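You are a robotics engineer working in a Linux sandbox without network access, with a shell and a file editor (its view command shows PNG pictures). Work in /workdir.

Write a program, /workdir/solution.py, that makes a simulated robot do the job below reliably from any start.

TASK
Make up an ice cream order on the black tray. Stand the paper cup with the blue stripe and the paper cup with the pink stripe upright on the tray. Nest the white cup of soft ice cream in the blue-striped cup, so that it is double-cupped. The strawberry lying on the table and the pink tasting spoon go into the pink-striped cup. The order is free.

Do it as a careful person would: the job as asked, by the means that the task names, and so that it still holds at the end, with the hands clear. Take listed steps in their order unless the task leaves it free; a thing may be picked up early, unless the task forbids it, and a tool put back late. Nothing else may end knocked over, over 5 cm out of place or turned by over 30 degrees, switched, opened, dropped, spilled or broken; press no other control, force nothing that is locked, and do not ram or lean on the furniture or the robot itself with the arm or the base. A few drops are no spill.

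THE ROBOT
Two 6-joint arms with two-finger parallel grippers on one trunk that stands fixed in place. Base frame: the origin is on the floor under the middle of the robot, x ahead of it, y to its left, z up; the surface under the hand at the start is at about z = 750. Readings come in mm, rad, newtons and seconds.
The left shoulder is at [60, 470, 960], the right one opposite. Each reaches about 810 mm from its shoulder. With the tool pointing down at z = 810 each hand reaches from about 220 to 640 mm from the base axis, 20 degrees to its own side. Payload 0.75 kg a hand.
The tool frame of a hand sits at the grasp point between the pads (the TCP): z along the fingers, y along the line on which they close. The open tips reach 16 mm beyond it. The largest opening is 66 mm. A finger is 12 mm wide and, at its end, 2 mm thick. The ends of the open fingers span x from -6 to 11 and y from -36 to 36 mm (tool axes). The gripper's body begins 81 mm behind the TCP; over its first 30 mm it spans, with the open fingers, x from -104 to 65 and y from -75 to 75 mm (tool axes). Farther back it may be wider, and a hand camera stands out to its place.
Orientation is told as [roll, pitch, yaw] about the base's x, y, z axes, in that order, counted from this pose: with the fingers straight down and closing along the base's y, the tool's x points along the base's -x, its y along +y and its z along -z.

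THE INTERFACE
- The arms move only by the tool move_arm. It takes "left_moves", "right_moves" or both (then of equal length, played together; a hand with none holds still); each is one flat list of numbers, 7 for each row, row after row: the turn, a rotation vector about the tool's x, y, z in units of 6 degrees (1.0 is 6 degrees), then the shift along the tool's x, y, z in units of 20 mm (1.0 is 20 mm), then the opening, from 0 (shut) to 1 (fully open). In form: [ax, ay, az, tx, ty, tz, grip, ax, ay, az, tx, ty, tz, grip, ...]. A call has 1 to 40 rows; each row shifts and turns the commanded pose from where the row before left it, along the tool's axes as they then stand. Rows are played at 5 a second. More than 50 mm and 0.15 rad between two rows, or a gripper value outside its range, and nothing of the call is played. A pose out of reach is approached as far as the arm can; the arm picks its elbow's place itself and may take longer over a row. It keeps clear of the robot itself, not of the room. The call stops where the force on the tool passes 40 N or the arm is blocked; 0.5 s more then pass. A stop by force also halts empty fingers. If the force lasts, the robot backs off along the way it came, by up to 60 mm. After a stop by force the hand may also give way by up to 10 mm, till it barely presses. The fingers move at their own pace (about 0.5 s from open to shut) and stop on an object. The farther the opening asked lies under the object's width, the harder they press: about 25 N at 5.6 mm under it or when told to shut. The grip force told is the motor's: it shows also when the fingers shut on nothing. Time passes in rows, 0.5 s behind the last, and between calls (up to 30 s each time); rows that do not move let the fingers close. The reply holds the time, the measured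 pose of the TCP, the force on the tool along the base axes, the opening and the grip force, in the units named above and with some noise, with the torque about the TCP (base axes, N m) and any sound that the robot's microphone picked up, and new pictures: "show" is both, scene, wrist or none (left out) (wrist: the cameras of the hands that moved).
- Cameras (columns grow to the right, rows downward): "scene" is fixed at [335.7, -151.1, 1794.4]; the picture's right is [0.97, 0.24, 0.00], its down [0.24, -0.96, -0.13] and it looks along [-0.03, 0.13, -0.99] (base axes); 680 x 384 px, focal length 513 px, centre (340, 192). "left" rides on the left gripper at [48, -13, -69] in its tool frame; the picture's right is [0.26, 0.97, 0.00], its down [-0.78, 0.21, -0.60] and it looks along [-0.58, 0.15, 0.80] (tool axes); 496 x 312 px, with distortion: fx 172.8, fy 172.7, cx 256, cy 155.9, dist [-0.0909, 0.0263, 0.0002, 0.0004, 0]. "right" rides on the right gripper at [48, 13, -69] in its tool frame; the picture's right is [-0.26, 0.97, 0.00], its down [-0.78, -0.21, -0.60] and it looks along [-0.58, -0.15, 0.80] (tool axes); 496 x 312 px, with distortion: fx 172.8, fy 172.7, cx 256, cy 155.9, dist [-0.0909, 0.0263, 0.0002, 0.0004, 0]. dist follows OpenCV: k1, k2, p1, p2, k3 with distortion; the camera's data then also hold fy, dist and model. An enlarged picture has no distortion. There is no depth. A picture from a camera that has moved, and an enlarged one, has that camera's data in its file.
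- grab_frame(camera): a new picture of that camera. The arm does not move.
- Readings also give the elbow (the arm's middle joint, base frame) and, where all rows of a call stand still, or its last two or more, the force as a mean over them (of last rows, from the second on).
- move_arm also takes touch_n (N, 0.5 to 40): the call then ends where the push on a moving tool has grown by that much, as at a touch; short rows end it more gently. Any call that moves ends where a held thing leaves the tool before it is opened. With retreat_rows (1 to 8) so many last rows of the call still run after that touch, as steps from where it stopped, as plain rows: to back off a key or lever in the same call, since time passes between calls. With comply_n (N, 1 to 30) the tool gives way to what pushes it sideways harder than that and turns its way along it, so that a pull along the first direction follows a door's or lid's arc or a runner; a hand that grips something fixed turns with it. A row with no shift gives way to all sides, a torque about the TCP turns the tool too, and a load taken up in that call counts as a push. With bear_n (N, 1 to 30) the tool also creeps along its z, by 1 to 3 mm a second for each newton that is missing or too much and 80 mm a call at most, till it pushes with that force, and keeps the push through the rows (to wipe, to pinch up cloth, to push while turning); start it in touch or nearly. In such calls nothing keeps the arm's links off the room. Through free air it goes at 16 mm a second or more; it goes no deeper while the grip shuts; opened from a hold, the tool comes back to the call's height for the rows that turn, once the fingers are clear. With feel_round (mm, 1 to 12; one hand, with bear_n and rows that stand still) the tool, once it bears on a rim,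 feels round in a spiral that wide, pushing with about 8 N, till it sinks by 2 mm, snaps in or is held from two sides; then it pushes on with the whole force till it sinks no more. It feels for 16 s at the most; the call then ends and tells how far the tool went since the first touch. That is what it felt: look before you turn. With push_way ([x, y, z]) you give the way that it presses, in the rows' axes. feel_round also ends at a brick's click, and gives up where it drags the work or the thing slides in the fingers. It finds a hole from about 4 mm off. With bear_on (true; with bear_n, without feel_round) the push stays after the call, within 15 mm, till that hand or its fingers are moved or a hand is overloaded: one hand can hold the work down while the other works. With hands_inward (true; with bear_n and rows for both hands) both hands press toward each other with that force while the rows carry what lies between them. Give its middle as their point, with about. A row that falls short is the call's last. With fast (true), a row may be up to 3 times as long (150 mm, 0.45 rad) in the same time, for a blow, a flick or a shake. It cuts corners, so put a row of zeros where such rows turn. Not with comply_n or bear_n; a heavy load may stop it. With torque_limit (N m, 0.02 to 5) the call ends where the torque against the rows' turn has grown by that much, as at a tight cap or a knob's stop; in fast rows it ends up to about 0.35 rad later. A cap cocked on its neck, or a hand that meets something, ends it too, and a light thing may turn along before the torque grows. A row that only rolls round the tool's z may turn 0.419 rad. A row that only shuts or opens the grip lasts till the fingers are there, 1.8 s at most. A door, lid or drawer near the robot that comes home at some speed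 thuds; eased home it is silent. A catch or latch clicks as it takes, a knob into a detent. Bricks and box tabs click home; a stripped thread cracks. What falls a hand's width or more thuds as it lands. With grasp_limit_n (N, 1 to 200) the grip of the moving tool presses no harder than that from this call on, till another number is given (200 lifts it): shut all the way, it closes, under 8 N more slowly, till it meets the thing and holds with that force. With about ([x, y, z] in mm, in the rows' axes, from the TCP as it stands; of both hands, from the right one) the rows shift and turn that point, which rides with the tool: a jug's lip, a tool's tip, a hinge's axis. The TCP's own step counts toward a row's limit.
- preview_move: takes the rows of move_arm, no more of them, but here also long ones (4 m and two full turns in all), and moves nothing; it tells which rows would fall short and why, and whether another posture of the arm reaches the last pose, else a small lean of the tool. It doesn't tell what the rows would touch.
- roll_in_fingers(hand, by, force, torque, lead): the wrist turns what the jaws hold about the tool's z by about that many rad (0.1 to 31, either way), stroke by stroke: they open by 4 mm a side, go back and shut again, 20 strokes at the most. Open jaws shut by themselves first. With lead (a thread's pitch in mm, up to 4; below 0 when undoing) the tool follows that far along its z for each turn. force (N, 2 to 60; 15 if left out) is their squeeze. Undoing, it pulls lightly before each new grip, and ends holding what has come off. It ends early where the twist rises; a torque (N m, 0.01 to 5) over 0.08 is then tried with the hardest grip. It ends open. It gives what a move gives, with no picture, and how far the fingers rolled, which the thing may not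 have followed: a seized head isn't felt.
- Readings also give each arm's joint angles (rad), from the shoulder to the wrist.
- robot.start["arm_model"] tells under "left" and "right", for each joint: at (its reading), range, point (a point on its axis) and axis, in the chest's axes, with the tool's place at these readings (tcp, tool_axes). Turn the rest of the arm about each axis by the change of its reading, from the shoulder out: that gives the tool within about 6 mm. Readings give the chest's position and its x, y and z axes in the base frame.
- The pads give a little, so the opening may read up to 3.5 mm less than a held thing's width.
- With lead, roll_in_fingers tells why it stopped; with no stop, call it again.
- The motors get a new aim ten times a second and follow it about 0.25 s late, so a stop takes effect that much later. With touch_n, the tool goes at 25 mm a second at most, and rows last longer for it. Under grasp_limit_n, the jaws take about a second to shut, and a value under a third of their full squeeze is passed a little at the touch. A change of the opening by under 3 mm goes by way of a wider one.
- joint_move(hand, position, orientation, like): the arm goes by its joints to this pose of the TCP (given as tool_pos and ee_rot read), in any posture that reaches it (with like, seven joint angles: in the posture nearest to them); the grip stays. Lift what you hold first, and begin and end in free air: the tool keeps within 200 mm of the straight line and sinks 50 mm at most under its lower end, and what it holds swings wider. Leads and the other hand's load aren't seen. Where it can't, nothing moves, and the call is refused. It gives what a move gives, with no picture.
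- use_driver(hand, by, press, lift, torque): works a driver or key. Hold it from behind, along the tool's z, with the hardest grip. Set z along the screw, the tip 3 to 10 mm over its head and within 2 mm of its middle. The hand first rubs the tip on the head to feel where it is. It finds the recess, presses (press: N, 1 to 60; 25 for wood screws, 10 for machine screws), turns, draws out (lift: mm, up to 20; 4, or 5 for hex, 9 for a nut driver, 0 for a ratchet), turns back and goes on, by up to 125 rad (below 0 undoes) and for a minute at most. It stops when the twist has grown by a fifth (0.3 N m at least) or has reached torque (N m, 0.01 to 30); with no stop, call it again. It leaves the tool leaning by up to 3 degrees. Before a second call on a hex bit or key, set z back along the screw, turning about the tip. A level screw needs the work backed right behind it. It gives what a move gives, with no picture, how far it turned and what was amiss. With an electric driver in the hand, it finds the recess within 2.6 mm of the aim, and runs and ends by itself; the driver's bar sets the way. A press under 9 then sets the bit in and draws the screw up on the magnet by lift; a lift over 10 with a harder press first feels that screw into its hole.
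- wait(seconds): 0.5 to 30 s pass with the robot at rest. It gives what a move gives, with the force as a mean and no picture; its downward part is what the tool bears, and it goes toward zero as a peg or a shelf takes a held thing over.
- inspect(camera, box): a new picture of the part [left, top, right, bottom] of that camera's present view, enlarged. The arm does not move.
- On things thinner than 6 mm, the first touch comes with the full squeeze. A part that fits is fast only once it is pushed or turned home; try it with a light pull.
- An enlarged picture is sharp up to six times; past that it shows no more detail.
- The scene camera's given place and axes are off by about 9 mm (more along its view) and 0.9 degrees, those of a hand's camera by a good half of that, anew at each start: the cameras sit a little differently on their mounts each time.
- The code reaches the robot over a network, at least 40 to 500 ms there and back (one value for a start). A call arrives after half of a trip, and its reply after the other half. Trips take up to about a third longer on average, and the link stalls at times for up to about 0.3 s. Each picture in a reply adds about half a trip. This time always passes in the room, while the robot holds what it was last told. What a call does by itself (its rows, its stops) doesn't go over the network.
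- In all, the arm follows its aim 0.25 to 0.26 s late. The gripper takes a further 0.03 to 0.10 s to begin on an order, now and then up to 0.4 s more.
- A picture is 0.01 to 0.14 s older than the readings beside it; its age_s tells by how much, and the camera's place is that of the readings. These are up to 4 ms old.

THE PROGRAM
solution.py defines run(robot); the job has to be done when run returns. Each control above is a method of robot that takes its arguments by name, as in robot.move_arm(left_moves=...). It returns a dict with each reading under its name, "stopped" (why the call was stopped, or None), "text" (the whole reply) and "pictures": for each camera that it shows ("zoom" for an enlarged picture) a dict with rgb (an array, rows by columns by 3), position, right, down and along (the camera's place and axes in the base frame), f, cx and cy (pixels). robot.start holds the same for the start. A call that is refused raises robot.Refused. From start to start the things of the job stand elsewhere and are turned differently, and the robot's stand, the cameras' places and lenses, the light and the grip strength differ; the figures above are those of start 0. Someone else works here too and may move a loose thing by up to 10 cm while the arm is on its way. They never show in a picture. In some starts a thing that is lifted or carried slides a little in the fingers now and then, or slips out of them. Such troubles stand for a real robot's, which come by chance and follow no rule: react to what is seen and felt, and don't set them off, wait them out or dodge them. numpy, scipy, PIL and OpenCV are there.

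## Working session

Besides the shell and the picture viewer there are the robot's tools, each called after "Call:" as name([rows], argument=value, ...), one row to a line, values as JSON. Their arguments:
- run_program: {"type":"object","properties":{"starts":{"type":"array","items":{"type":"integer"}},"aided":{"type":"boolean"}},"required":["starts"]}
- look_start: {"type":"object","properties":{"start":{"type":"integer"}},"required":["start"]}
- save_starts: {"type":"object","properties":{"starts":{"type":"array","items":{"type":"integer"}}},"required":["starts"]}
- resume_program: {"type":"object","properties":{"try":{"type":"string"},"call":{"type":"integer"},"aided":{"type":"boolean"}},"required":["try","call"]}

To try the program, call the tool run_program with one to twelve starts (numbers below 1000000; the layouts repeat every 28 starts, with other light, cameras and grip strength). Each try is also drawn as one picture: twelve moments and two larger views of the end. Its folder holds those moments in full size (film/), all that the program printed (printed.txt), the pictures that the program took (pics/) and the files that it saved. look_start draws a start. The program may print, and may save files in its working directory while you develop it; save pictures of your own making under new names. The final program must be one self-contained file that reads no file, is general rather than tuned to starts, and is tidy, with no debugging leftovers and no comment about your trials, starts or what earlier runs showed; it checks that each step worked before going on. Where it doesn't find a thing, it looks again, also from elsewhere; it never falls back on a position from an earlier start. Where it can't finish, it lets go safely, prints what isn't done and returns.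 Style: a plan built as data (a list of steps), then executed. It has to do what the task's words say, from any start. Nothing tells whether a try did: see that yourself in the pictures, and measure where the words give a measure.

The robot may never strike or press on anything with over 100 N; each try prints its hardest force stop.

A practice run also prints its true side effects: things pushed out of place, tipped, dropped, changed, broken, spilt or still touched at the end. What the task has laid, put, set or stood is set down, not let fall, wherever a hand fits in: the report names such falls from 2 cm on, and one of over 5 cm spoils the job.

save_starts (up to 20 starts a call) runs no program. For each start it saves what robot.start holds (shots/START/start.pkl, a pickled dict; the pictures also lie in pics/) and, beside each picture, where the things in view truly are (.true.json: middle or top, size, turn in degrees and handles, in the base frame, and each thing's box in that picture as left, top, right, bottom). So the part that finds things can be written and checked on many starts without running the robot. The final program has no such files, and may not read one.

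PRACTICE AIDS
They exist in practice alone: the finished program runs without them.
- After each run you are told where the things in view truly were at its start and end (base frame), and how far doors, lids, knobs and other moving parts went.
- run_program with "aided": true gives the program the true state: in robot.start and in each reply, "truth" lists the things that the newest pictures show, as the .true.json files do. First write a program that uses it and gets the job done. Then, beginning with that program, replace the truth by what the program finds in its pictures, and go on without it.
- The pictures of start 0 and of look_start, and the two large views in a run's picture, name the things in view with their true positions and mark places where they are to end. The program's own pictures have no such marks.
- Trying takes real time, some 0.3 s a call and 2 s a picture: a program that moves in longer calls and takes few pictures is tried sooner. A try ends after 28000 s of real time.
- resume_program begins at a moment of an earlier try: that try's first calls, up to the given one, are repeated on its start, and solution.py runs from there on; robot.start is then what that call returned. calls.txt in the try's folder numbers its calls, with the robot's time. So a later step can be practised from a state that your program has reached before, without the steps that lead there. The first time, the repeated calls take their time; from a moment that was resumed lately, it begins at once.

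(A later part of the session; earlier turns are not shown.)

```bash
cd /workdir && sed -n 260,640p solution.py
```

```text
    return np.sqrt(UPPER_ARM ** 2 + FOREARM ** 2 + 2 * UPPER_ARM * FOREARM * np.cos(q[..., 2] - UPPER_ARM_BEND))


def angle_between(a, b):
    return np.arccos(np.clip(((a * b).sum((-1, -2)) - 1) / 2, -1, 1))


def turning_onto(a, b):
    """The rotation vector that takes direction a to direction b."""
    axis = np.cross(a, b)
    sine = np.maximum(np.linalg.norm(axis, axis=-1, keepdims=True), 1e-9)
    return axis / sine * np.arctan2(sine, (a * b).sum(-1, keepdims=True))


def carried(points, tcp, axes):
    """Points of the tool frame at each of the poses."""
    return tcp[..., None, :] + points @ np.swapaxes(axes, -1, -2)


def finger_points(opening, backs=np.arange(0, 80, 11)):
    """Points round both fingers' cross-sections at these distances behind the tips, in the tool frame."""
    return np.array([[TIPS + [edge * min(4.8 + 0.385 * back, 30), sign * (opening / 2 + face), -back]
                      for back in backs for edge in (-1, 0, 1) for face in (0.085 * back, min(2 + 0.39 * back, 24))]
                     for sign in (-1, 1)])


def box_points(low, high):
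    sides = [np.linspace(a, b, int((b - a) / 30) + 2) for a, b in zip(low, high)]
    points = np.stack(np.meshgrid(*sides), -1).reshape(-1, 3)
    return points[((points == low) | (points == high)).any(1)]


# The gripper's rail, camera, motor housing and wrist, in the tool frame.
HAND_PARTS = [box_points((-30, -76, -108), (42, 76, -78)), box_points((42, -25, -95), (70, 25, -70)),
              box_points((-110, -35, -150), (-60, 35, -100)), box_points((-42, -36, -240), (42, 36, -105))]
HAND_BODY = np.vstack(HAND_PARTS)


FULLY_OPEN, LEAST_CHANGE = 66.0, 3.0


class Trouble(Exception):
    """A step did not go as planned."""


class ForceStop(Trouble):
    """The robot ended a move for the force that it read."""


class Arm:
    """One arm. Poses given to it and told by it are true ones: the joints' hidden offsets and the shift
    and lean of its foot are learnt from the hand camera, and the friction from how far each joint trails its
    command. `width` is the opening that the jaws are told, and `free_width` the one that lets go of what they are at."""

    def __init__(self, robot, side):
        self.robot, self.side = robot, side
        self.read(robot.start)
        self.command, self.width, self.free_width = None, FULLY_OPEN, FULLY_OPEN
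        self.offsets, self.shift, self.lean, self.sightings = np.zeros(6), np.zeros(3), np.eye(3), []
        self.extra_lead, self.push = np.zeros((2, 6)), np.zeros(6)
        self.held = self.grip = None
        self.camera = View(robot.start["pictures"][side])
        tcp, axes = self.read_pose
        self.nominal_mount = self.mount = (self.camera.place - tcp) @ axes, axes.T @ self.camera.axes
        self.open_fingers = self.camera.rgb.mean(2)

    def read(self, reply):
        axes = Rotation.from_euler("xyz", reply[self.side + "_ee_rot"]).as_matrix() @ POINTING_DOWN
        self.read_pose = np.array(reply[self.side + "_tool_pos"], float), axes
        self.read_q = inverse(self.side, *self.read_pose)
        self.opening, self.squeeze = float(reply[self.side + "_opening"]), float(reply[self.side + "_gripper_force"])
        self.reply = reply

    @property
    def q(self):
        return self.read_q + self.offsets

    @property
    def pose(self):
        tcp, axes = forward(self.side, self.q, self.lean)
        return tcp + self.shift, axes

    def joints(self, tcp, axes):
        return inverse(self.side, tcp - self.shift, axes, self.lean)

    def load(self):
        """The points of what the hand holds, in the tool frame."""
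        return (self.held.body - self.grip.tcp) @ self.grip.axes if self.held else np.zeros((0, 3))

    def bodies(self):
        """Convex bodies that enclose the hand, what it holds and the arm's links."""
        tcp, axes = self.pose
        joints = [tcp - HAND * axes[:, 2], self.reply[self.side + "_elbow"], SHOULDER[self.side]]
        ball = box_points((-42, -42, -42), (42, 42, 42))
        hand = [*HAND_PARTS, np.vstack([*finger_points(self.opening), self.load()])]
        return [tcp + part @ axes.T for part in hand] + [np.vstack([a + ball, b + ball]) for a, b in zip(joints, joints[1:])]

    def lead(self, q):
        """How far each joint's command has to lead it, to lower (first row) or raise (second row) its angle."""
        forearm = np.sin(q[1] + q[2])
        weight = 25 * np.sin(q[1] + UPPER_ARM_BEND) + 20 * forearm
        return self.extra_lead + np.array([[-2.5, -12 - weight, -8 - 12 * forearm, -3, -5, -3],
                                           [2.5, 4 - 0.2 * weight, 12 - 9 * forearm, 3, 5, 3]]) / 1000

    def jump(self, tcp, axes):
        """Goes to a pose by the joints, which also makes the commanded pose known."""
        q = self.joints(tcp, axes)
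        push = self.lead(q).mean(0)
        command = forward(self.side, q - self.offsets + push)
        angles = Rotation.from_matrix(command[1] @ POINTING_DOWN).as_euler("xyz")
        for _ in range(3):
            try:
                self.read(self.robot.joint_move(hand=self.side, position=command[0].tolist(), orientation=angles.tolist(),
                                                like=np.insert(q, 2, 0).tolist()))
            except self.robot.Refused as refusal:
                raise Trouble(f"the {self.side} arm refused a move: {refusal}")
            self.command, self.push = self.read_pose if self.reply["stopped"] else command, push
            if "left the tool" not in (self.reply["stopped"] or ""):
                break

    def play(self, commands, resumes=5, **options):
        """Sends the arm through commanded poses, in as many rows and calls as that takes. Where a thing is
        reported as lost but has only slid in the fingers, the move goes on."""
        rows, ends, (start, start_axes) = [], [], self.command
        for tcp, axes in commands:
            spin = Rotation.from_matrix(start_axes.T @ axes).as_rotvec()
            count = int(max(np.linalg.norm(tcp - start) / 48, np.linalg.norm(spin) / 0.145)) + 1
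            for k in range(count):
                shift = (tcp - start) @ start_axes @ turn(spin * k / count) / count
                rows.append([*np.degrees(spin / count) / 6, *shift / 20, self.width / FULLY_OPEN])
            start, start_axes, ends = tcp, axes, ends + [len(rows)]
        self.command = start, start_axes
        for k in range(0, len(rows), 40):
            self.read(self.robot.move_arm(**{self.side + "_moves": np.ravel(rows[k:k + 40]).round(6).tolist()}, **options))
            why = self.reply["stopped"] or ("out of reach" in self.reply["text"] and "a pose was out of reach")
            if not why:
                continue
            reply = self.reply
            self.jump(*self.pose)
            if "left the tool" not in why:
                raise (ForceStop if "force" in why else Trouble)(f"the {self.side} arm stopped short: {why}")
            if self.held:
                if not (resumes and self.holds()):
                    raise Trouble(f"the {self.held.name} slipped from the {self.side} hand")
                row = k + int(re.search(r"\d+|$", why).group() or 1)
                return self.play(commands[np.searchsorted(ends, row):], resumes - 1, **options)
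            return reply
        return self.reply

    def holds(self):
        """Whether the thing is still in the fingers; it also notes how it sits there now."""
        grip = self.held.grip_now(self)
        self.grip = grip or self.grip
        return grip is not None

    def at_rest(self):
        """The command under which no joint creeps."""
        self.push = self.lead(self.q).mean(0)
        return forward(self.side, self.read_q + self.push)

    def follow(self, path, learn=True):
        """Plays a path of true joint angles, one row each, leading every joint by its friction."""
        commands, before, travel = [], self.q, np.zeros(6)
        for q in path:
            step, before, lead = q - before, q, self.lead(q)
            travel = np.where(step * travel < 0, step, travel + step)
            share = np.clip((np.abs(travel) - 0.001) / 0.004, 0, 1)
            self.push += share * (np.where(travel > 0, lead[1], lead[0]) - self.push)
            commands.append(forward(self.side, q - self.offsets + self.push))
        start = self.read_q
        self.play(commands)
        if learn and stretch(self.q) < 560 and self.q[4] > 0.4:
            for j in np.nonzero((np.abs(travel) > 0.015) & (np.abs(self.read_q - start) > 0.008))[0]:
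                self.extra_lead[int(travel[j] > 0), j] += 0.3 * np.clip(path[-1, j] - self.q[j], -0.008, 0.008)

    def line(self, tcp, axes, step, learn=True):
        """Moves straight, by `step` mm a row. Near full stretch the joints' friction alone may read as a
        force that stops the arm; there it goes on after a stop."""
        for tries_left in (2, 1, 0):
            start, start_axes = self.pose
            spin = Rotation.from_matrix(axes @ start_axes.T).as_rotvec()
            count = int(max(np.linalg.norm(tcp - start) / step, np.linalg.norm(spin) / 0.1)) + 1
            share = np.arange(1, count + 1)[:, None] / count
            path = self.joints(start + share * (tcp - start), turn(share * spin) @ start_axes)
            if np.isnan(path).any():
                raise Trouble(f"the {self.side} arm can't reach {np.round(tcp)}")
            try:
                return self.follow(path, learn)
            except ForceStop:
                if not (tries_left and stretch(self.q) > 520):
                    raise

    def settle(self, tcp, axes, tolerance, tries):
        """Nudges the joints until the TCP is on the spot."""
        goal = self.joints(tcp, axes)
        for _ in range(tries):
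            if np.isnan(goal).any() or np.linalg.norm(tcp - self.pose[0]) < tolerance:
                break
            miss, lead = goal - self.q, 0.8 * self.lead(goal) + 0.2 * self.lead(goal).mean(0)
            held = inverse(self.side, *self.command) - self.read_q
            needed = np.where(miss > 0, np.maximum(held, lead[1]), np.minimum(held, lead[0]))
            self.push = np.clip(np.where(np.abs(miss) > 0.0015, needed, held), lead[0] - 0.02, lead[1] + 0.02)
            if np.isnan(self.push).any():
                self.push = lead.mean(0)
            self.play([forward(self.side, goal - self.offsets + self.push)])

    def fingers(self, width, rows, **options):
        """Sets the jaws while the arm stands still."""
        self.play([self.at_rest()])
        self.width = width
        self.play([self.command] * rows, **options)

    def open_to(self, width):
        """The jaws ignore an order too near their present opening, so they may have to shut a little first.
        Where they are wedged inside a cup, they ease off again."""
        for _ in range(4):
            if abs(self.opening - width) < 1 and abs(self.width - width) < 1 and self.squeeze < 1.5:
                return
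            if width + LEAST_CHANGE > FULLY_OPEN and abs(self.opening - width) < LEAST_CHANGE + 0.6:
                self.fingers(self.opening - 4, 3, grasp_limit_n=200)
            self.fingers(width, 5)
        if self.opening < width - 1:
            self.fingers(max(self.opening - LEAST_CHANGE - 0.5, 0), 3)
        if self.squeeze > 1.5:
            raise Trouble(f"the {self.side} hand doesn't open")

    def pinch_up(self, widths, force, least_width):
        """Shuts the fingers by stages while their tips bear lightly on the table, and lifts them off it.
        A thing that they catch thinner than it should be has rolled over, and they leave it there."""
        rest = self.at_rest()
        for self.width in widths:
            self.play([rest] * 5, bear_n=3, grasp_limit_n=force)
        if self.opening < least_width:
            self.width = widths[0]
            self.play([rest] * 3)
        self.play([(rest[0] + rise * UP, rest[1]) for rise in (10, 20, 30, 40)])
        self.jump(*self.pose)

    def open_view(self, with_load=False):
        """The pixels of the hand camera that show the room, and with it what the fingers hold if so asked."""
        hidden = np.zeros_like(self.camera.usable)
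        for body in [*finger_points(self.opening), *[self.load()] * (not with_load)]:
            hidden |= self.camera.silhouette((body - self.mount[0]) @ self.mount[1])
        return 1 - cv2.dilate(hidden, np.ones((7, 7), np.uint8))

    def view_of(self, picture, with_load=False):
        view, (tcp, axes) = View(picture), self.pose
        view.usable, view.place, view.axes = self.open_view(with_load), tcp + axes @ self.mount[0], axes @ self.mount[1]
        return view

    def snapshot(self):
        """A picture of what the hand holds."""
        return self.view_of(self.robot.grab_frame(camera=self.side)["pictures"][self.side], with_load=True)

    def look(self, stripe_offset):
        """A picture from the hand camera with its true pose; it also improves the joints' offsets."""
        picture = self.play([self.at_rest()], show="wrist")["pictures"][self.side]
        if self.opening > FULLY_OPEN - 1 and len(self.sightings) < 2:
            self.open_fingers = np.maximum(self.open_fingers, picture["rgb"].mean(2))
            self.mount = fit_mount(View(picture), self.open_fingers, *self.nominal_mount, FULLY_OPEN)
        view = self.view_of(picture)
        doubt = (0.02, 3) if len(self.sightings) > 1 else (0.05, 7)
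        seen = level_by_stripes(view, view.place[:2], 400, *doubt)
        if seen is not None and stripe_offset is not None:
            self.sightings.append((self.read_q, view.place + [stripe_slip(stripe_offset - seen), 0, 0], view.axes))
            self.calibrate()
        return self.view_of(picture)

    def calibrate(self):
        """Fits offsets, shift and lean to the hand camera's poses; the stripes tell all of a pose but its y."""
        q, places, cameras = (np.array(column) for column in zip(*self.sightings))
        axes = cameras @ self.mount[1].T
        tcps = places - axes @ self.mount[0]

        def misfit(x):
            tcp, model = forward(self.side, q + x[:6], turn([*x[8:], 0]))
            off = np.column_stack([(tcp - tcps)[:, ::2] + x[6:8], Rotation.from_matrix(
                model @ np.swapaxes(axes, 1, 2)).as_rotvec() / 0.004])
            return np.concatenate([1.5 * off.ravel(), x / [0.008, 0.008, 0.008, 0.05, 0.05, 0.05, 5, 2, 0.007, 0.007]])

        start = np.concatenate([self.offsets, self.shift[::2], Rotation.from_matrix(self.lean).as_rotvec()[:2]])
        x = least_squares(misfit, start, loss="soft_l1", f_scale=1.5, x_scale="jac").x
        self.offsets, self.shift[::2], self.lean = x[:6], x[6:8], turn([*x[8:], 0])


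CUP_HEIGHT, FOOT_RADIUS, WALL_SLOPE, RIM_RADIUS, BEAD = 72.2, 24.2, 0.15, 35.2, 1.2
NESTING, STRIPE_HEIGHT = 26.0, 48.0
WORKSPACE = np.array([[170.0, -650], [850, 650]])
AROUND = np.linspace(0, 2 * np.pi, 24, endpoint=False)


def circle(radius, z, angles):
    return np.stack(np.broadcast_arrays(radius * np.cos(angles), radius * np.sin(angles), z), -1)


class Edges:
    """A view's edges at one blur, for matching outlines against them. An outline scores less where less
    than the share `enough` of it is in sight."""

    def __init__(self, view, blur, enough=0.75):
        self.view, self.blur, self.enough = view, blur, enough
        image = cv2.GaussianBlur(brightness(view), (0, 0), blur)
        slope = np.dstack([cv2.Sobel(image, -1, 1, 0), cv2.Sobel(image, -1, 0, 1)]) * blur / 8
        self.field = slope / np.sqrt((slope ** 2).sum(2, keepdims=True) + 0.02 ** 2)
        red, blue = np.moveaxis(tints(view), -1, 0)
        self.glare = np.float32(view.rgb[..., 1] >= 248)
        self.cream = np.float32(np.clip((-blue - 0.06) / 0.06, 0, 1) * (red < 0.19) * (view.rgb.max(2) > 80) * (1 - self.glare))

    def match(self, lines):
        """How well the edges follow each of N outlines. Each line is (corners of shape (N, M, 3), kind): an
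        "edge" of either sense, a bright "ridge", the border of something "dark" on its left, or "plain" paper."""
        total = length_in_all = length_seen = 0
        for corners, kind in lines:
            uv = self.view.pixels(corners).astype(np.float32)
            way, middle = np.diff(uv, axis=1), (uv[:, 1:] + uv[:, :-1]) / 2
            length = np.linalg.norm(way, axis=-1) + 1e-6
            left = way[..., ::-1] * np.float32([1, -1]) / length[..., None]
            if kind == "ridge":
                distance = np.linalg.norm(corners[:, :1] - self.view.place, axis=-1, keepdims=True)
                half = np.hypot(BEAD * self.view.matrix[0, 0] / distance, self.blur + 0.3).astype(np.float32)
                right_side, left_side = ((self.at(middle + s * half * left) * left).sum(-1) for s in (-1, 1))
                agreement = 0.7 * right_side * np.abs(right_side) - 0.3 * left_side * np.abs(left_side)
            else:
                edge = self.at(middle)
                across = (edge * left).sum(-1)
                agreement = -across * np.abs(across) if kind == "dark" else 2 * (kind == "edge") * across ** 2 - (edge ** 2).sum(-1)
            seen = length * cv2.remap(self.view.usable, middle, None, cv2.INTER_NEAREST)
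            total = total + (agreement * seen).sum(1)
            length_in_all, length_seen = length_in_all + length.sum(1), length_seen + seen.sum(1)
        return total / np.maximum(length_seen, self.enough * length_in_all)

    def at(self, pixels):
        return cv2.remap(self.field, pixels, None, cv2.INTER_LINEAR)


def cup_outline(view, feet, count, kind, attitudes=np.eye(3)):
    """The lines that cups with their feet at `feet` (N, 3) show to a view. Their kind is "empty", "full" of
    ice cream, or "double": with a full cup nested in them."""
    feet, top = feet[:, None], CUP_HEIGHT + NESTING * (kind == "double")
    offset = (view.place - feet) @ attitudes
    facing, away = np.arctan2(offset[..., 1], offset[..., 0]), np.linalg.norm(offset[..., :2], axis=-1)
    side = np.arccos(np.clip((FOOT_RADIUS + WALL_SLOPE * offset[..., 2]) / away, -1, 1))
    arc = np.clip(np.pi / 2 + (8 if kind == "empty" else 0.8) * (offset[..., 2] - top) / away, np.pi / 2, np.pi)
    heights = np.linspace(0, 0.85 * CUP_HEIGHT, count // 4 + 1) * np.minimum(side, 1)
    lines = [(circle(RIM_RADIUS, top, facing + arc * np.linspace(-1, 1, count + 1)), "ridge"),
             (circle(FOOT_RADIUS, 0.0, facing + side * np.linspace(-1, 1, count // 4 + 1)), "edge"),
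             *((circle(FOOT_RADIUS + WALL_SLOPE * heights, heights, facing + s * side), "edge") for s in (-1, 1))]
    if kind == "double":
        lines.append((circle(RIM_RADIUS, CUP_HEIGHT, facing + side * np.linspace(-1, 1, count // 2 + 1)), "ridge"))
    return [(feet + corners @ np.swapaxes(attitudes, -1, -2), sort) for corners, sort in lines]


def climb(score, start, steps, rounds=3):
    """The best parameters near `start` on ever finer grids, and their score."""
    grid = np.stack(np.meshgrid(*[np.arange(-3, 4) * step if step else [0] for step in steps]), -1).reshape(-1, len(steps))
    for k in range(rounds):
        scores = score(start + grid / 2.5 ** k)
        start = start + grid[scores.argmax()] / 2.5 ** k
    return start, scores.max()


def tints(view):
    """Per pixel, how much redder than green and how much bluer than green it is than the grey cloth."""
    if view.tints is None:
        image = np.log(cv2.GaussianBlur(view.rgb.astype(np.float32), (0, 0), 0.6) + 12)
        tint = image[..., ::2] - image[..., 1:2]
        light = cv2.GaussianBlur(view.rgb.max(2), (0, 0), 1.5)
        cloth = level_grid((200, -650), (850, 650), TABLE, 6.0)
        values, seen = view.sample(np.dstack([tint, light.astype(np.float32)]), cloth)
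        seen &= (values[..., 2] > 70) & (values[..., 2] < 245)
        weights = view.grain(cloth)[seen] ** -2.0
        chosen = np.searchsorted(np.cumsum(weights), np.linspace(0, 0.999, 1000) * weights.sum())
        view.tints = tint - (np.median(values[seen][chosen, :2], axis=0) if seen.any() else 0)
    return view.tints


def colour_mask(view, colour):
    red, blue = np.moveaxis(tints(view), -1, 0)
    light = view.rgb.max(2)
    return (view.usable > 0) & {
        "red": (red > 0.6) & (blue < 0.25 * red) & (blue > -0.3 * red),
```

```bash
cd /workdir && sed -n 640,1020p solution.py
```

```text
        "red": (red > 0.6) & (blue < 0.25 * red) & (blue > -0.3 * red),
        "pink": (red > 0.17) & (blue > 0.2 * red) & (blue < 0.9 * red) & (light > 60),
        "blue": (red < -0.15) & (blue > 0.1),
        "green": (red < -0.05) & (blue < -0.25)}[colour]


def share_of(view, image, points):
    """For each row of points (N, M, 3), the image's mean over those that the view shows."""
    values, seen = view.sample(image, points)
    return (values * seen).sum(1) / np.maximum(seen.sum(1), 0.6 * points.shape[1])


def cup_score(edges, feet, kind, count):
    """How well cups of a kind at these feet agree with a picture, in outline and filling."""
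    lines = cup_outline(edges.view, feet, count, kind)
    rim = lines[0][0][:, ::count // 10] - feet[:, None]
    swirl = feet[:, None] + np.concatenate([rim * [0.72, 0.72, 1] + 6 * UP, rim[:, ::2] * [0.3, 0.3, 1] + 15 * UP], 1)
    outline = edges.match(lines)
    creamy = share_of(edges.view, edges.cream, swirl) / np.maximum(1 - share_of(edges.view, edges.glare, swirl), 0.3)
    return outline - np.maximum(creamy - 0.25, 0) if kind == "empty" else (outline + 0.25) * np.minimum(creamy / 0.8, 1)


def fit_cup(edges, foot, kind, step):
    """The foot near a guess at which a cup scores best, and the score."""
    near = np.linalg.norm(foot - edges.view.place) < 1.8 * edges.view.matrix[0, 0]
    return climb(lambda feet: cup_score(edges, feet, kind, 60) - 0.002 * (feet[:, 2] - foot[2]) ** 2, foot, [step, step, 0.8 * near])


def fit_held_cup(view, foot, attitude, pivot, kind):
    """Foot, attitude and score of a cup that may have slid and swung in the fingers, whose tips are at `pivot`
    in its own frame and close along its y. An empty one is seen from above, which doesn't show a swing."""
    full = kind == "full"

    def posed(x):
        attitudes = attitude @ turn(np.insert(x[:, 3:], 2, 0, 1))
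        return foot + (pivot + x[:, :3]) @ attitude.T - attitudes @ pivot, attitudes

    def improve(edges, start, steps):
        def score(x):
            feet, attitudes = posed(x)
            lines, middles = cup_outline(view, feet, 40, kind, attitudes), (feet + 40 * attitudes[..., 2])[:, None]
            inside = [(middles + (1 - 0.05 * edges.blur) * (corners - middles), "plain") for corners, _ in lines[1:]]
            return edges.match(lines) + 0.6 * full * edges.match(inside) - ((x / [50, 12, 50, 0.5, 1.2]) ** 2).sum(1)
        return climb(score, start, np.multiply(steps, [1, 1, 1, full, full]), 2)

    coarse, fine = Edges(view, 2.5, 0.5), Edges(view, 1.2, 0.5)
    starts = [np.zeros(5), *(improve(coarse, np.zeros(5), [3, 0, 3, *swing])[0] for swing in ((0, 0), (0.04, 0.1)))]
    x, _ = max((improve(fine, start, [0.8, 0, 0.8, 0, 0.02]) for start in starts), key=lambda fit: fit[1])
    for steps in ([0.6, 0.6, 0, 0.015, 0], [0, 0.4, 0.5, 0.01, 0], [0.5, 0, 0.5, 0, 0.012]):
        x, score = improve(fine, x, steps)
    feet, attitudes = posed(x[None])
    return feet[0], attitudes[0], score


def find_cups(view, middle, reach, z, kind):
    """Upright cups of a kind that stand at height z within `reach` of `middle`: (foot, score) pairs, the
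    best first."""
    grain = np.linalg.norm(np.append(middle, z + CUP_HEIGHT) - view.place) / view.matrix[0, 0]
    step = max(3.0, 1.5 * grain)
    grid = level_grid(np.maximum(middle - reach, WORKSPACE[0]), np.minimum(middle + reach, WORKSPACE[1]), z, step)
    coarse, fine = Edges(view, np.clip(0.55 * step / grain, 0.8, 2.5)), Edges(view, 0.9)
    scores = np.array([cup_score(coarse, row, kind, 20) for row in grid])
    peaks = np.argwhere((scores == ndimage.maximum_filter(scores, 5)) & (scores > 0.15))
    found = [fit_cup(fine, grid[peak], kind, step / 2) for peak in sorted(map(tuple, peaks), key=lambda peak: -scores[peak])[:16]]
    found.sort(key=lambda cup: -cup[1])
    return [cup for k, cup in enumerate(found) if all(np.linalg.norm(cup[0] - other[0]) > 60 for other in found[:k])]


def is_stripe(tint, colour):
    red, blue = tint[..., 0], tint[..., 1]
    return (red > 0.2) & (blue > 0.15 * red) if colour == "pink" else (red < -0.17) & (blue > 0.1)


def stripe_colour(view, foot):
    """The colour of the stripe on a cup, "pink" or "blue"; None if it is neither or out of sight."""
    offset = view.place - foot
    if np.linalg.norm(offset[:2]) < 0.55 * (offset[2] - STRIPE_HEIGHT):
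        return None
    facing = np.arctan2(offset[1], offset[0]) + np.linspace(-0.6, 0.6, 13)
    tint, seen = view.sample(tints(view), foot + circle(31.5, STRIPE_HEIGHT + np.array([[-3], [0], [3]]), facing))
    return next((colour for colour in ("pink", "blue") if (is_stripe(tint, colour) & seen).mean() > 0.4), None)


def area_in_cup(view, foot, colour):
    """Square millimetres of a colour that show in a cup's mouth."""
    mouth = foot + circle(29.0, CUP_HEIGHT, AROUND)
    count = (colour_mask(view, colour) & view.covered_by(mouth)).sum()
    return count * (np.linalg.norm(mouth.mean(0) - view.place) / view.matrix[0, 0]) ** 2


def patches(mask):
    """The pixels of each patch of a mask, and of each group of patches that only narrow gaps part."""
    found = {}
    for gap in (2, 7):
        labels = ndimage.label(cv2.dilate(mask.astype(np.uint8), np.ones((gap, gap), np.uint8)), np.ones((3, 3)))[0] * mask
        for rows, cols in ndimage.value_indices(labels, ignore_value=0).values():
            found[rows[0], cols[0], len(rows)] = np.column_stack([cols, rows])
    return found.values()


def find_shapes(view, mask, model, height, floor_at, tolerance, stalk=None):
    """Fits the outline of a model that lies on the floor to each patch of the mask: (middle, yaw, misfit)
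    triples, the best first. A misfit under 1 is a whole, clear sighting. `stalk` are green points of the model."""
    green = cv2.dilate(colour_mask(view, "green").astype(np.float32), np.ones((3, 3), np.uint8))
    found = []
    for patch in patches(mask):
        pixels = cv2.convexHull(patch.astype(np.int32))[:, 0]
        middle = view.on_plane(pixels.mean(0), TABLE + height)[0]
        middle = view.on_plane(pixels.mean(0), floor_at(middle) + height)[0]
        distance = np.linalg.norm(middle - view.place)
        grain = distance / view.matrix[0, 0]
        inside = (WORKSPACE[0] < middle[:2]).all() and (middle[:2] < WORKSPACE[1]).all()
        if not (inside and 170 < len(patch) * grain ** 2 < 6000 and view.grain(middle) < 4.5):
            continue
        sight = (middle - view.place) / distance
        ways = circle(1, 0, AROUND)[:, :2] @ np.linalg.svd(sight[None])[2][1:]

        def extent(rays):
            return (distance * (rays @ ways.T) / (rays @ sight)[:, None]).max(0)

        def placed(points, x):
            return points @ about_z(x[2]).T + [x[0], x[1], middle[2]]

        def misfit(x):
            return np.append(extent(placed(model, x) - view.place) + x[3] * grain - seen, x[3])

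        def doubt(fit):
            return fit.fun.std() - (0 if stalk is None else share_of(view, green, placed(stalk, fit.x)[None])[0])

        seen = extent(view.local_rays(pixels) @ view.axes.T)
        fit = min((least_squares(misfit, [*middle[:2], yaw, 0], max_nfev=20) for yaw in AROUND[::4]), key=doubt)
        found.append((np.append(fit.x[:2], middle[2]), fit.x[2], fit.fun.std() / np.hypot(tolerance, 0.4 * grain)))
    return sorted(found, key=lambda shape: shape[2])


TRAY_SIZE, TRAY_RIM, TRAY_FLOOR = np.array([125.0, 80.0]), TABLE + 15, TABLE + 4
TRAY_ANGLES = np.linspace(0, 2 * np.pi, 65)
TRAY_OUTLINE = circle(1 / np.linalg.norm([np.cos(TRAY_ANGLES), np.sin(TRAY_ANGLES)], 14, axis=0), 0, TRAY_ANGLES) * [*TRAY_SIZE, 0]


def guess_tray(view):
    """Where the picture best shows a dark patch of the tray's size: x, y and the yaw of its long side."""
    grid = level_grid((200, -450), (950, 450), TRAY_RIM, 5.0)
    image, seen = view.sample(cv2.GaussianBlur(brightness(view), (0, 0), 0.8), grid)
    dark = np.clip((np.percentile(image[seen] if seen.any() else image, 65) - image - 0.3) / 0.2, -1, 1) * seen
    around = level_grid((-175, -175), (176, 176), 0, 5.0)
    yaws, responses = np.radians(np.arange(0, 180, 6)), []
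    for yaw in yaws:
        beyond = (np.abs(around @ about_z(yaw))[..., :2] - TRAY_SIZE).max(-1)
        inner, outer = (beyond < 0) & (beyond > -25), (beyond > 0) & (beyond < 25)
        responses.append(cv2.filter2D(dark, -1, (inner / inner.sum() - outer / outer.sum()).astype(np.float32)))
    k, *peak = np.unravel_index(np.argmax(responses), np.shape(responses))
    return np.append(grid[tuple(peak)][:2], yaws[k])


def fit_tray(view, pose):
    """The tray's x, y and yaw near a guess, and how well its rim matches there. A stripe of the cloth looks
    much like a rim, so the fit begins at several places."""
    def rim_match(blur):
        edges = Edges(view, blur, 0.5)
        return lambda x: edges.match([(TRAY_OUTLINE @ np.swapaxes(about_z(x[:, 2]), 1, 2)
                                       + np.insert(x[:, None, :2], 2, TRAY_RIM, -1), "dark")])

    coarse, fine = rim_match(2.0), rim_match(1.0)
    starts = [climb(coarse, pose + [x, y, 0], [3, 3, 0.025], 2)[0] for x in (0, -20, 20) for y in (0, -20, 20)]
    return max((climb(fine, start, [1, 1, 0.008], 2) for start in starts), key=lambda fit: fit[1])


# A way to hold a thing, in the thing's own frame: the tool's axes, its TCP, and the way back out of the grip.
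Grip = namedtuple("Grip", "axes tcp back cost")
# A tool pose, with the offsets from it at which the straight ways in and out begin and end.
Pose = namedtuple("Pose", "tcp axes way_in way_out cost")
# An obstacle: a rounded box that stands on the table.
Block = namedtuple("Block", "x y yaw half_x half_y radius top")

HEADINGS = np.radians(np.arange(0, 360, 10))
CLUTTER = TABLE + 12
LIFT, SIDE_GRIP_HEIGHT = 35.0, 49.0


def stacked(items):
    """One tuple of arrays from a list of like tuples."""
    return type(items[0])(*(np.array(column, float) for column in zip(*items)))


def chosen(batch, index):
    return type(batch)(*(column[index] for column in batch))


def grip_at(tips, axes, back, cost):
    return Grip(axes, tips - axes @ TIPS, np.array(back, float), cost)


def tips_of(grip):
    return grip.tcp + grip.axes @ TIPS


def poses_for(grip, places, attitudes, way_in=None, way_out=None, cost=0.0):
    """The tool's poses where a gripped thing has these places and attitudes. A way that isn't given is the
    grip's own."""
    def turned(vector):
        return (attitudes @ vector[..., None])[..., 0]

    tcp = places + turned(grip.tcp)
    ways = (np.broadcast_to(turned(grip.back) if way is None else way, tcp.shape) for way in (way_in, way_out))
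    return Pose(tcp, attitudes @ grip.axes, *ways, np.broadcast_to(cost, len(tcp)))


class Thing:
    """Something on the table. `place` is None while it isn't found; `holder` is the thing that it stands
    in or on; `leeway` is how far it may have been moved since it was seen. `slant` is the range of angles
    from the vertical, in degrees, from which it is seen well."""
    height, slant = 0.0, (0, 55)

    def __init__(self, name, place=None):
        self.name, self.place, self.yaw, self.holder, self.leeway = name, place, 0.0, None, 0.0

    def blocks(self):
        return []

    def marks(self):
        """Points that have to be in a picture for the thing to be seen well."""
        return self.place + self.body @ about_z(self.yaw).T

    def picks(self):
        """Every way to pick the thing up: the number of the grip, and the pose, of each."""
        return np.arange(len(self.grips.cost)), poses_for(self.grips, self.place, about_z(self.yaw), None, LIFT * UP, self.grips.cost)

    def grasp(self, arm, grip):
        arm.fingers(self.shut_width, 6, grasp_limit_n=self.force)

    def grip_now(self, arm):
        """How the hand holds the thing now; None if it doesn't."""
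        return arm.grip if self.held_width[0] < arm.opening < self.held_width[1] and arm.squeeze > 1.5 else None

    def placings(self, grip, target, spot):
        """Every way to set the thing down as it was picked up, at a spot in the target's frame."""
        place = target.place + about_z(target.yaw) @ spot + (self.height + 1.5) * UP
        attitudes = about_z(HEADINGS)
        above = CUP_HEIGHT - NESTING + 12 if isinstance(target, Cup) else LIFT - 4
        return poses_for(grip, place, attitudes, above * UP, attitudes @ grip.back + 6 * UP)

    def width_to_let_go(self, opening, target):
        return self.open_width

    def release(self, arm, target):
        arm.open_to(arm.free_width)


class Tray(Thing):
    def blocks(self):
        return [Block(*self.place[:2], self.yaw, *TRAY_SIZE, 0, CLUTTER)]

    def carries(self, point):
        return self.place is not None and (np.abs((point - self.place) @ about_z(self.yaw))[:2] < TRAY_SIZE - 10).all()

    def sight(self, view, world, middle, reach):
        pose, score = fit_tray(view, guess_tray(view))
        if self.place is not None:
            nearby = fit_tray(view, np.append(self.place[:2], self.yaw))
            pose, score = nearby if nearby[1] > score - 0.08 else (pose, score)
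        if score >= 0.5:
            self.place = np.append(pose[:2], TRAY_FLOOR)
            self.yaw += (pose[2] - self.yaw + np.pi / 2) % np.pi - np.pi / 2
        return score >= 0.5


def wall_grips():
    """Pinches of a cup's wall, with one finger inside and one outside, upright or leaning along the wall."""
    grips = []
    for degrees, depth, cost in ((0, 20, 0.0), (14, 19, 0.3), (27, 17, 1.2), (39, 14, 3.5)):
        for tilt in sorted({np.radians(degrees), -np.radians(degrees)}):
            height = CUP_HEIGHT - depth
            tips = np.array([0.65 * depth * np.tan(tilt), -FOOT_RADIUS - WALL_SLOPE * height, height])
            grips += [grip_at(tips, turn([WALL_SLOPE, 0, 0]) @ tool_axes(0, tilt, spin), 42 * UP, cost) for spin in (0, np.pi)]
    return stacked(grips)


class Cup(Thing):
    """An empty paper cup; its place is the middle of its foot."""
    slant, kind, least_score, least_held_score = (0, 80), "empty", 0.48, 0.42
    open_width, shut_width, held_width, force = 24.0, 0.0, (1.0, 14), 12
    grips = wall_grips()
    body = np.vstack([circle(FOOT_RADIUS, 0.0, AROUND), circle(RIM_RADIUS, CUP_HEIGHT, AROUND)])

    def __init__(self, name, place=None, colour=None):
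        super().__init__(name, place)
        self.colour, self.spoon_yaw = colour, None

    def blocks(self):
        x, y, z = self.place
        blocks = [Block(x, y, 0, 0, 0, RIM_RADIUS, z + CUP_HEIGHT)]
        if self.spoon_yaw is not None:
            blocks.append(Block(*(self.place - circle(42, 0, self.spoon_yaw))[:2], 0, 0, 0, 12, z + 104))
        return blocks

    def picks(self):
        """The fingers keep away from a spoon's handle."""
        numbers, headings = (a.ravel() for a in np.meshgrid(np.arange(len(self.grips.cost)), HEADINGS))
        grips = chosen(self.grips, numbers)
        poses = poses_for(grips, self.place, about_z(headings), None, LIFT * UP, grips.cost)
        if self.spoon_yaw is not None:
            handle = self.place + circle(np.linspace(-14, -50, 7), np.linspace(40, 104, 7), self.spoon_yaw)
            apart = carried(finger_points(self.open_width).reshape(-1, 3), poses.tcp, poses.axes)[..., None, :] - handle
            room = np.linalg.norm(np.maximum(apart, [-np.inf, -np.inf, 0]), axis=-1).min((1, 2))
            poses = poses._replace(cost=poses.cost + np.where(room > 11, (np.maximum(24 - room, 0) / 5) ** 2, np.inf))
        return numbers, poses

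    def seen_in(self, arm):
        """How the hand camera shows the cup to sit in the fingers; None if it doesn't show it there."""
        view, (tcp, axes), grip = arm.snapshot(), arm.pose, arm.grip
        attitude = axes @ grip.axes.T
        foot = tcp - attitude @ grip.tcp
        new_foot, new_attitude, score = fit_held_cup(view, foot, attitude, tips_of(grip), self.kind)
        if score < self.least_held_score:
            return None
        shift = (new_foot - foot) @ attitude
        if np.hypot(*shift[:2]) < 5 and abs(shift[2]) < 2.5 and angle_between(attitude, new_attitude) < 0.1:
            return grip
        return grip._replace(axes=new_attitude.T @ axes, tcp=(tcp - new_foot) @ new_attitude)

    def grip_now(self, arm):
        """A cup may hang in fingers that don't squeeze it."""
        return (self.seen_in(arm) if arm.opening > self.held_width[0] else None) or super().grip_now(arm)

    def sightings(self, view, middle, reach, z, kind=None):
        return [cup for cup in find_cups(view, middle[:2], reach, z, kind or self.kind) if cup[1] > self.least_score]

    def shows_in_place(self, view):
        """A close view of a part of the cup is enough, and it refines the place."""
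        foot, score = fit_cup(Edges(view, 0.9, 0.12), self.place, self.kind, 1.5)
        shown = score > 0.5 and np.linalg.norm(foot - self.place) < 7.5
        if shown:
            self.place = np.append(foot[:2], self.place[2])
        return shown

    def sight(self, view, world, middle, reach):
        if world["white cup"].holder is self:
            return world["white cup"].sight(view, world, middle, reach)
        others = [cup.place for cup in world.cups() if cup is not self]
        for within in sorted({min(reach, 20), reach}):
            for foot, _ in self.sightings(view, middle, within, world.floor_at(middle)):
                colour = stripe_colour(view, foot) or self.colour
                if all(np.linalg.norm((foot - other)[:2]) > 55 for other in others) and self.colour in (None, colour):
                    self.stand_at(foot, world)
                    self.colour = colour
                    return True
        return False

    def stand_at(self, foot, world):
        self.place, self.holder = np.append(foot[:2], world.floor_at(foot)), world.base_at(foot)


class IceCream(Cup):
    """The white cup of soft ice cream. It is gripped from the side, just high enough for it to be nested,
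    and with the tips short of its widest part, so that the open fingers come away freely."""
    slant, kind, least_score, least_held_score = (32, 80), "full", 0.42, 0.25
    open_width, shut_width, held_width = FULLY_OPEN, 57.0, (57, 67)
    grips = stacked([grip_at([-2.5, 0, SIDE_GRIP_HEIGHT], tool_axes(0, np.radians(tilt)), [-48, 0, 0], cost)
                     for tilt, cost in ((35, 3.0), (45, 0.7), (55, 0.0), (63, 0.7))])

    def placings(self, grip, target, spot):
        """The fingers stop at the lower cup's rim, also where this one has slid up in them."""
        above = (0.5 + max(SIDE_GRIP_HEIGHT - tips_of(grip)[2], 0)) * isinstance(target, Cup)
        return super().placings(grip, target, spot + above * UP)

    def release(self, arm, target):
        """The open fingers have little room between this cup's cone and a lower cup's rim. They draw back a
        little way, rising off that rim; if the cup comes along, they sink and draw back more level."""
        super().release(arm, target)
        tcp, axes = arm.pose
        attitude, kind = axes @ arm.grip.axes.T, "double" if isinstance(target, Cup) else "full"
        foot = np.append((tcp - attitude @ arm.grip.tcp)[:2], target.place[2])
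        slid_down = tips_of(arm.grip)[2] - SIDE_GRIP_HEIGHT
        for sink, rise in ((slid_down * (slid_down > 2), 7), (9, 3), (5, 3)):
            start = arm.pose[0] - sink * UP
            if sink:
                arm.line(start, axes, 5)
            arm.line(start + attitude @ [-14, 0, rise], axes, 5)
            edges = Edges(arm.snapshot(), 1.2, 0.3)
            stayed, came_along = (climb(lambda feet: edges.match(cup_outline(edges.view, feet, 40, kind)), guess, [1.2] * 3, 2)
```

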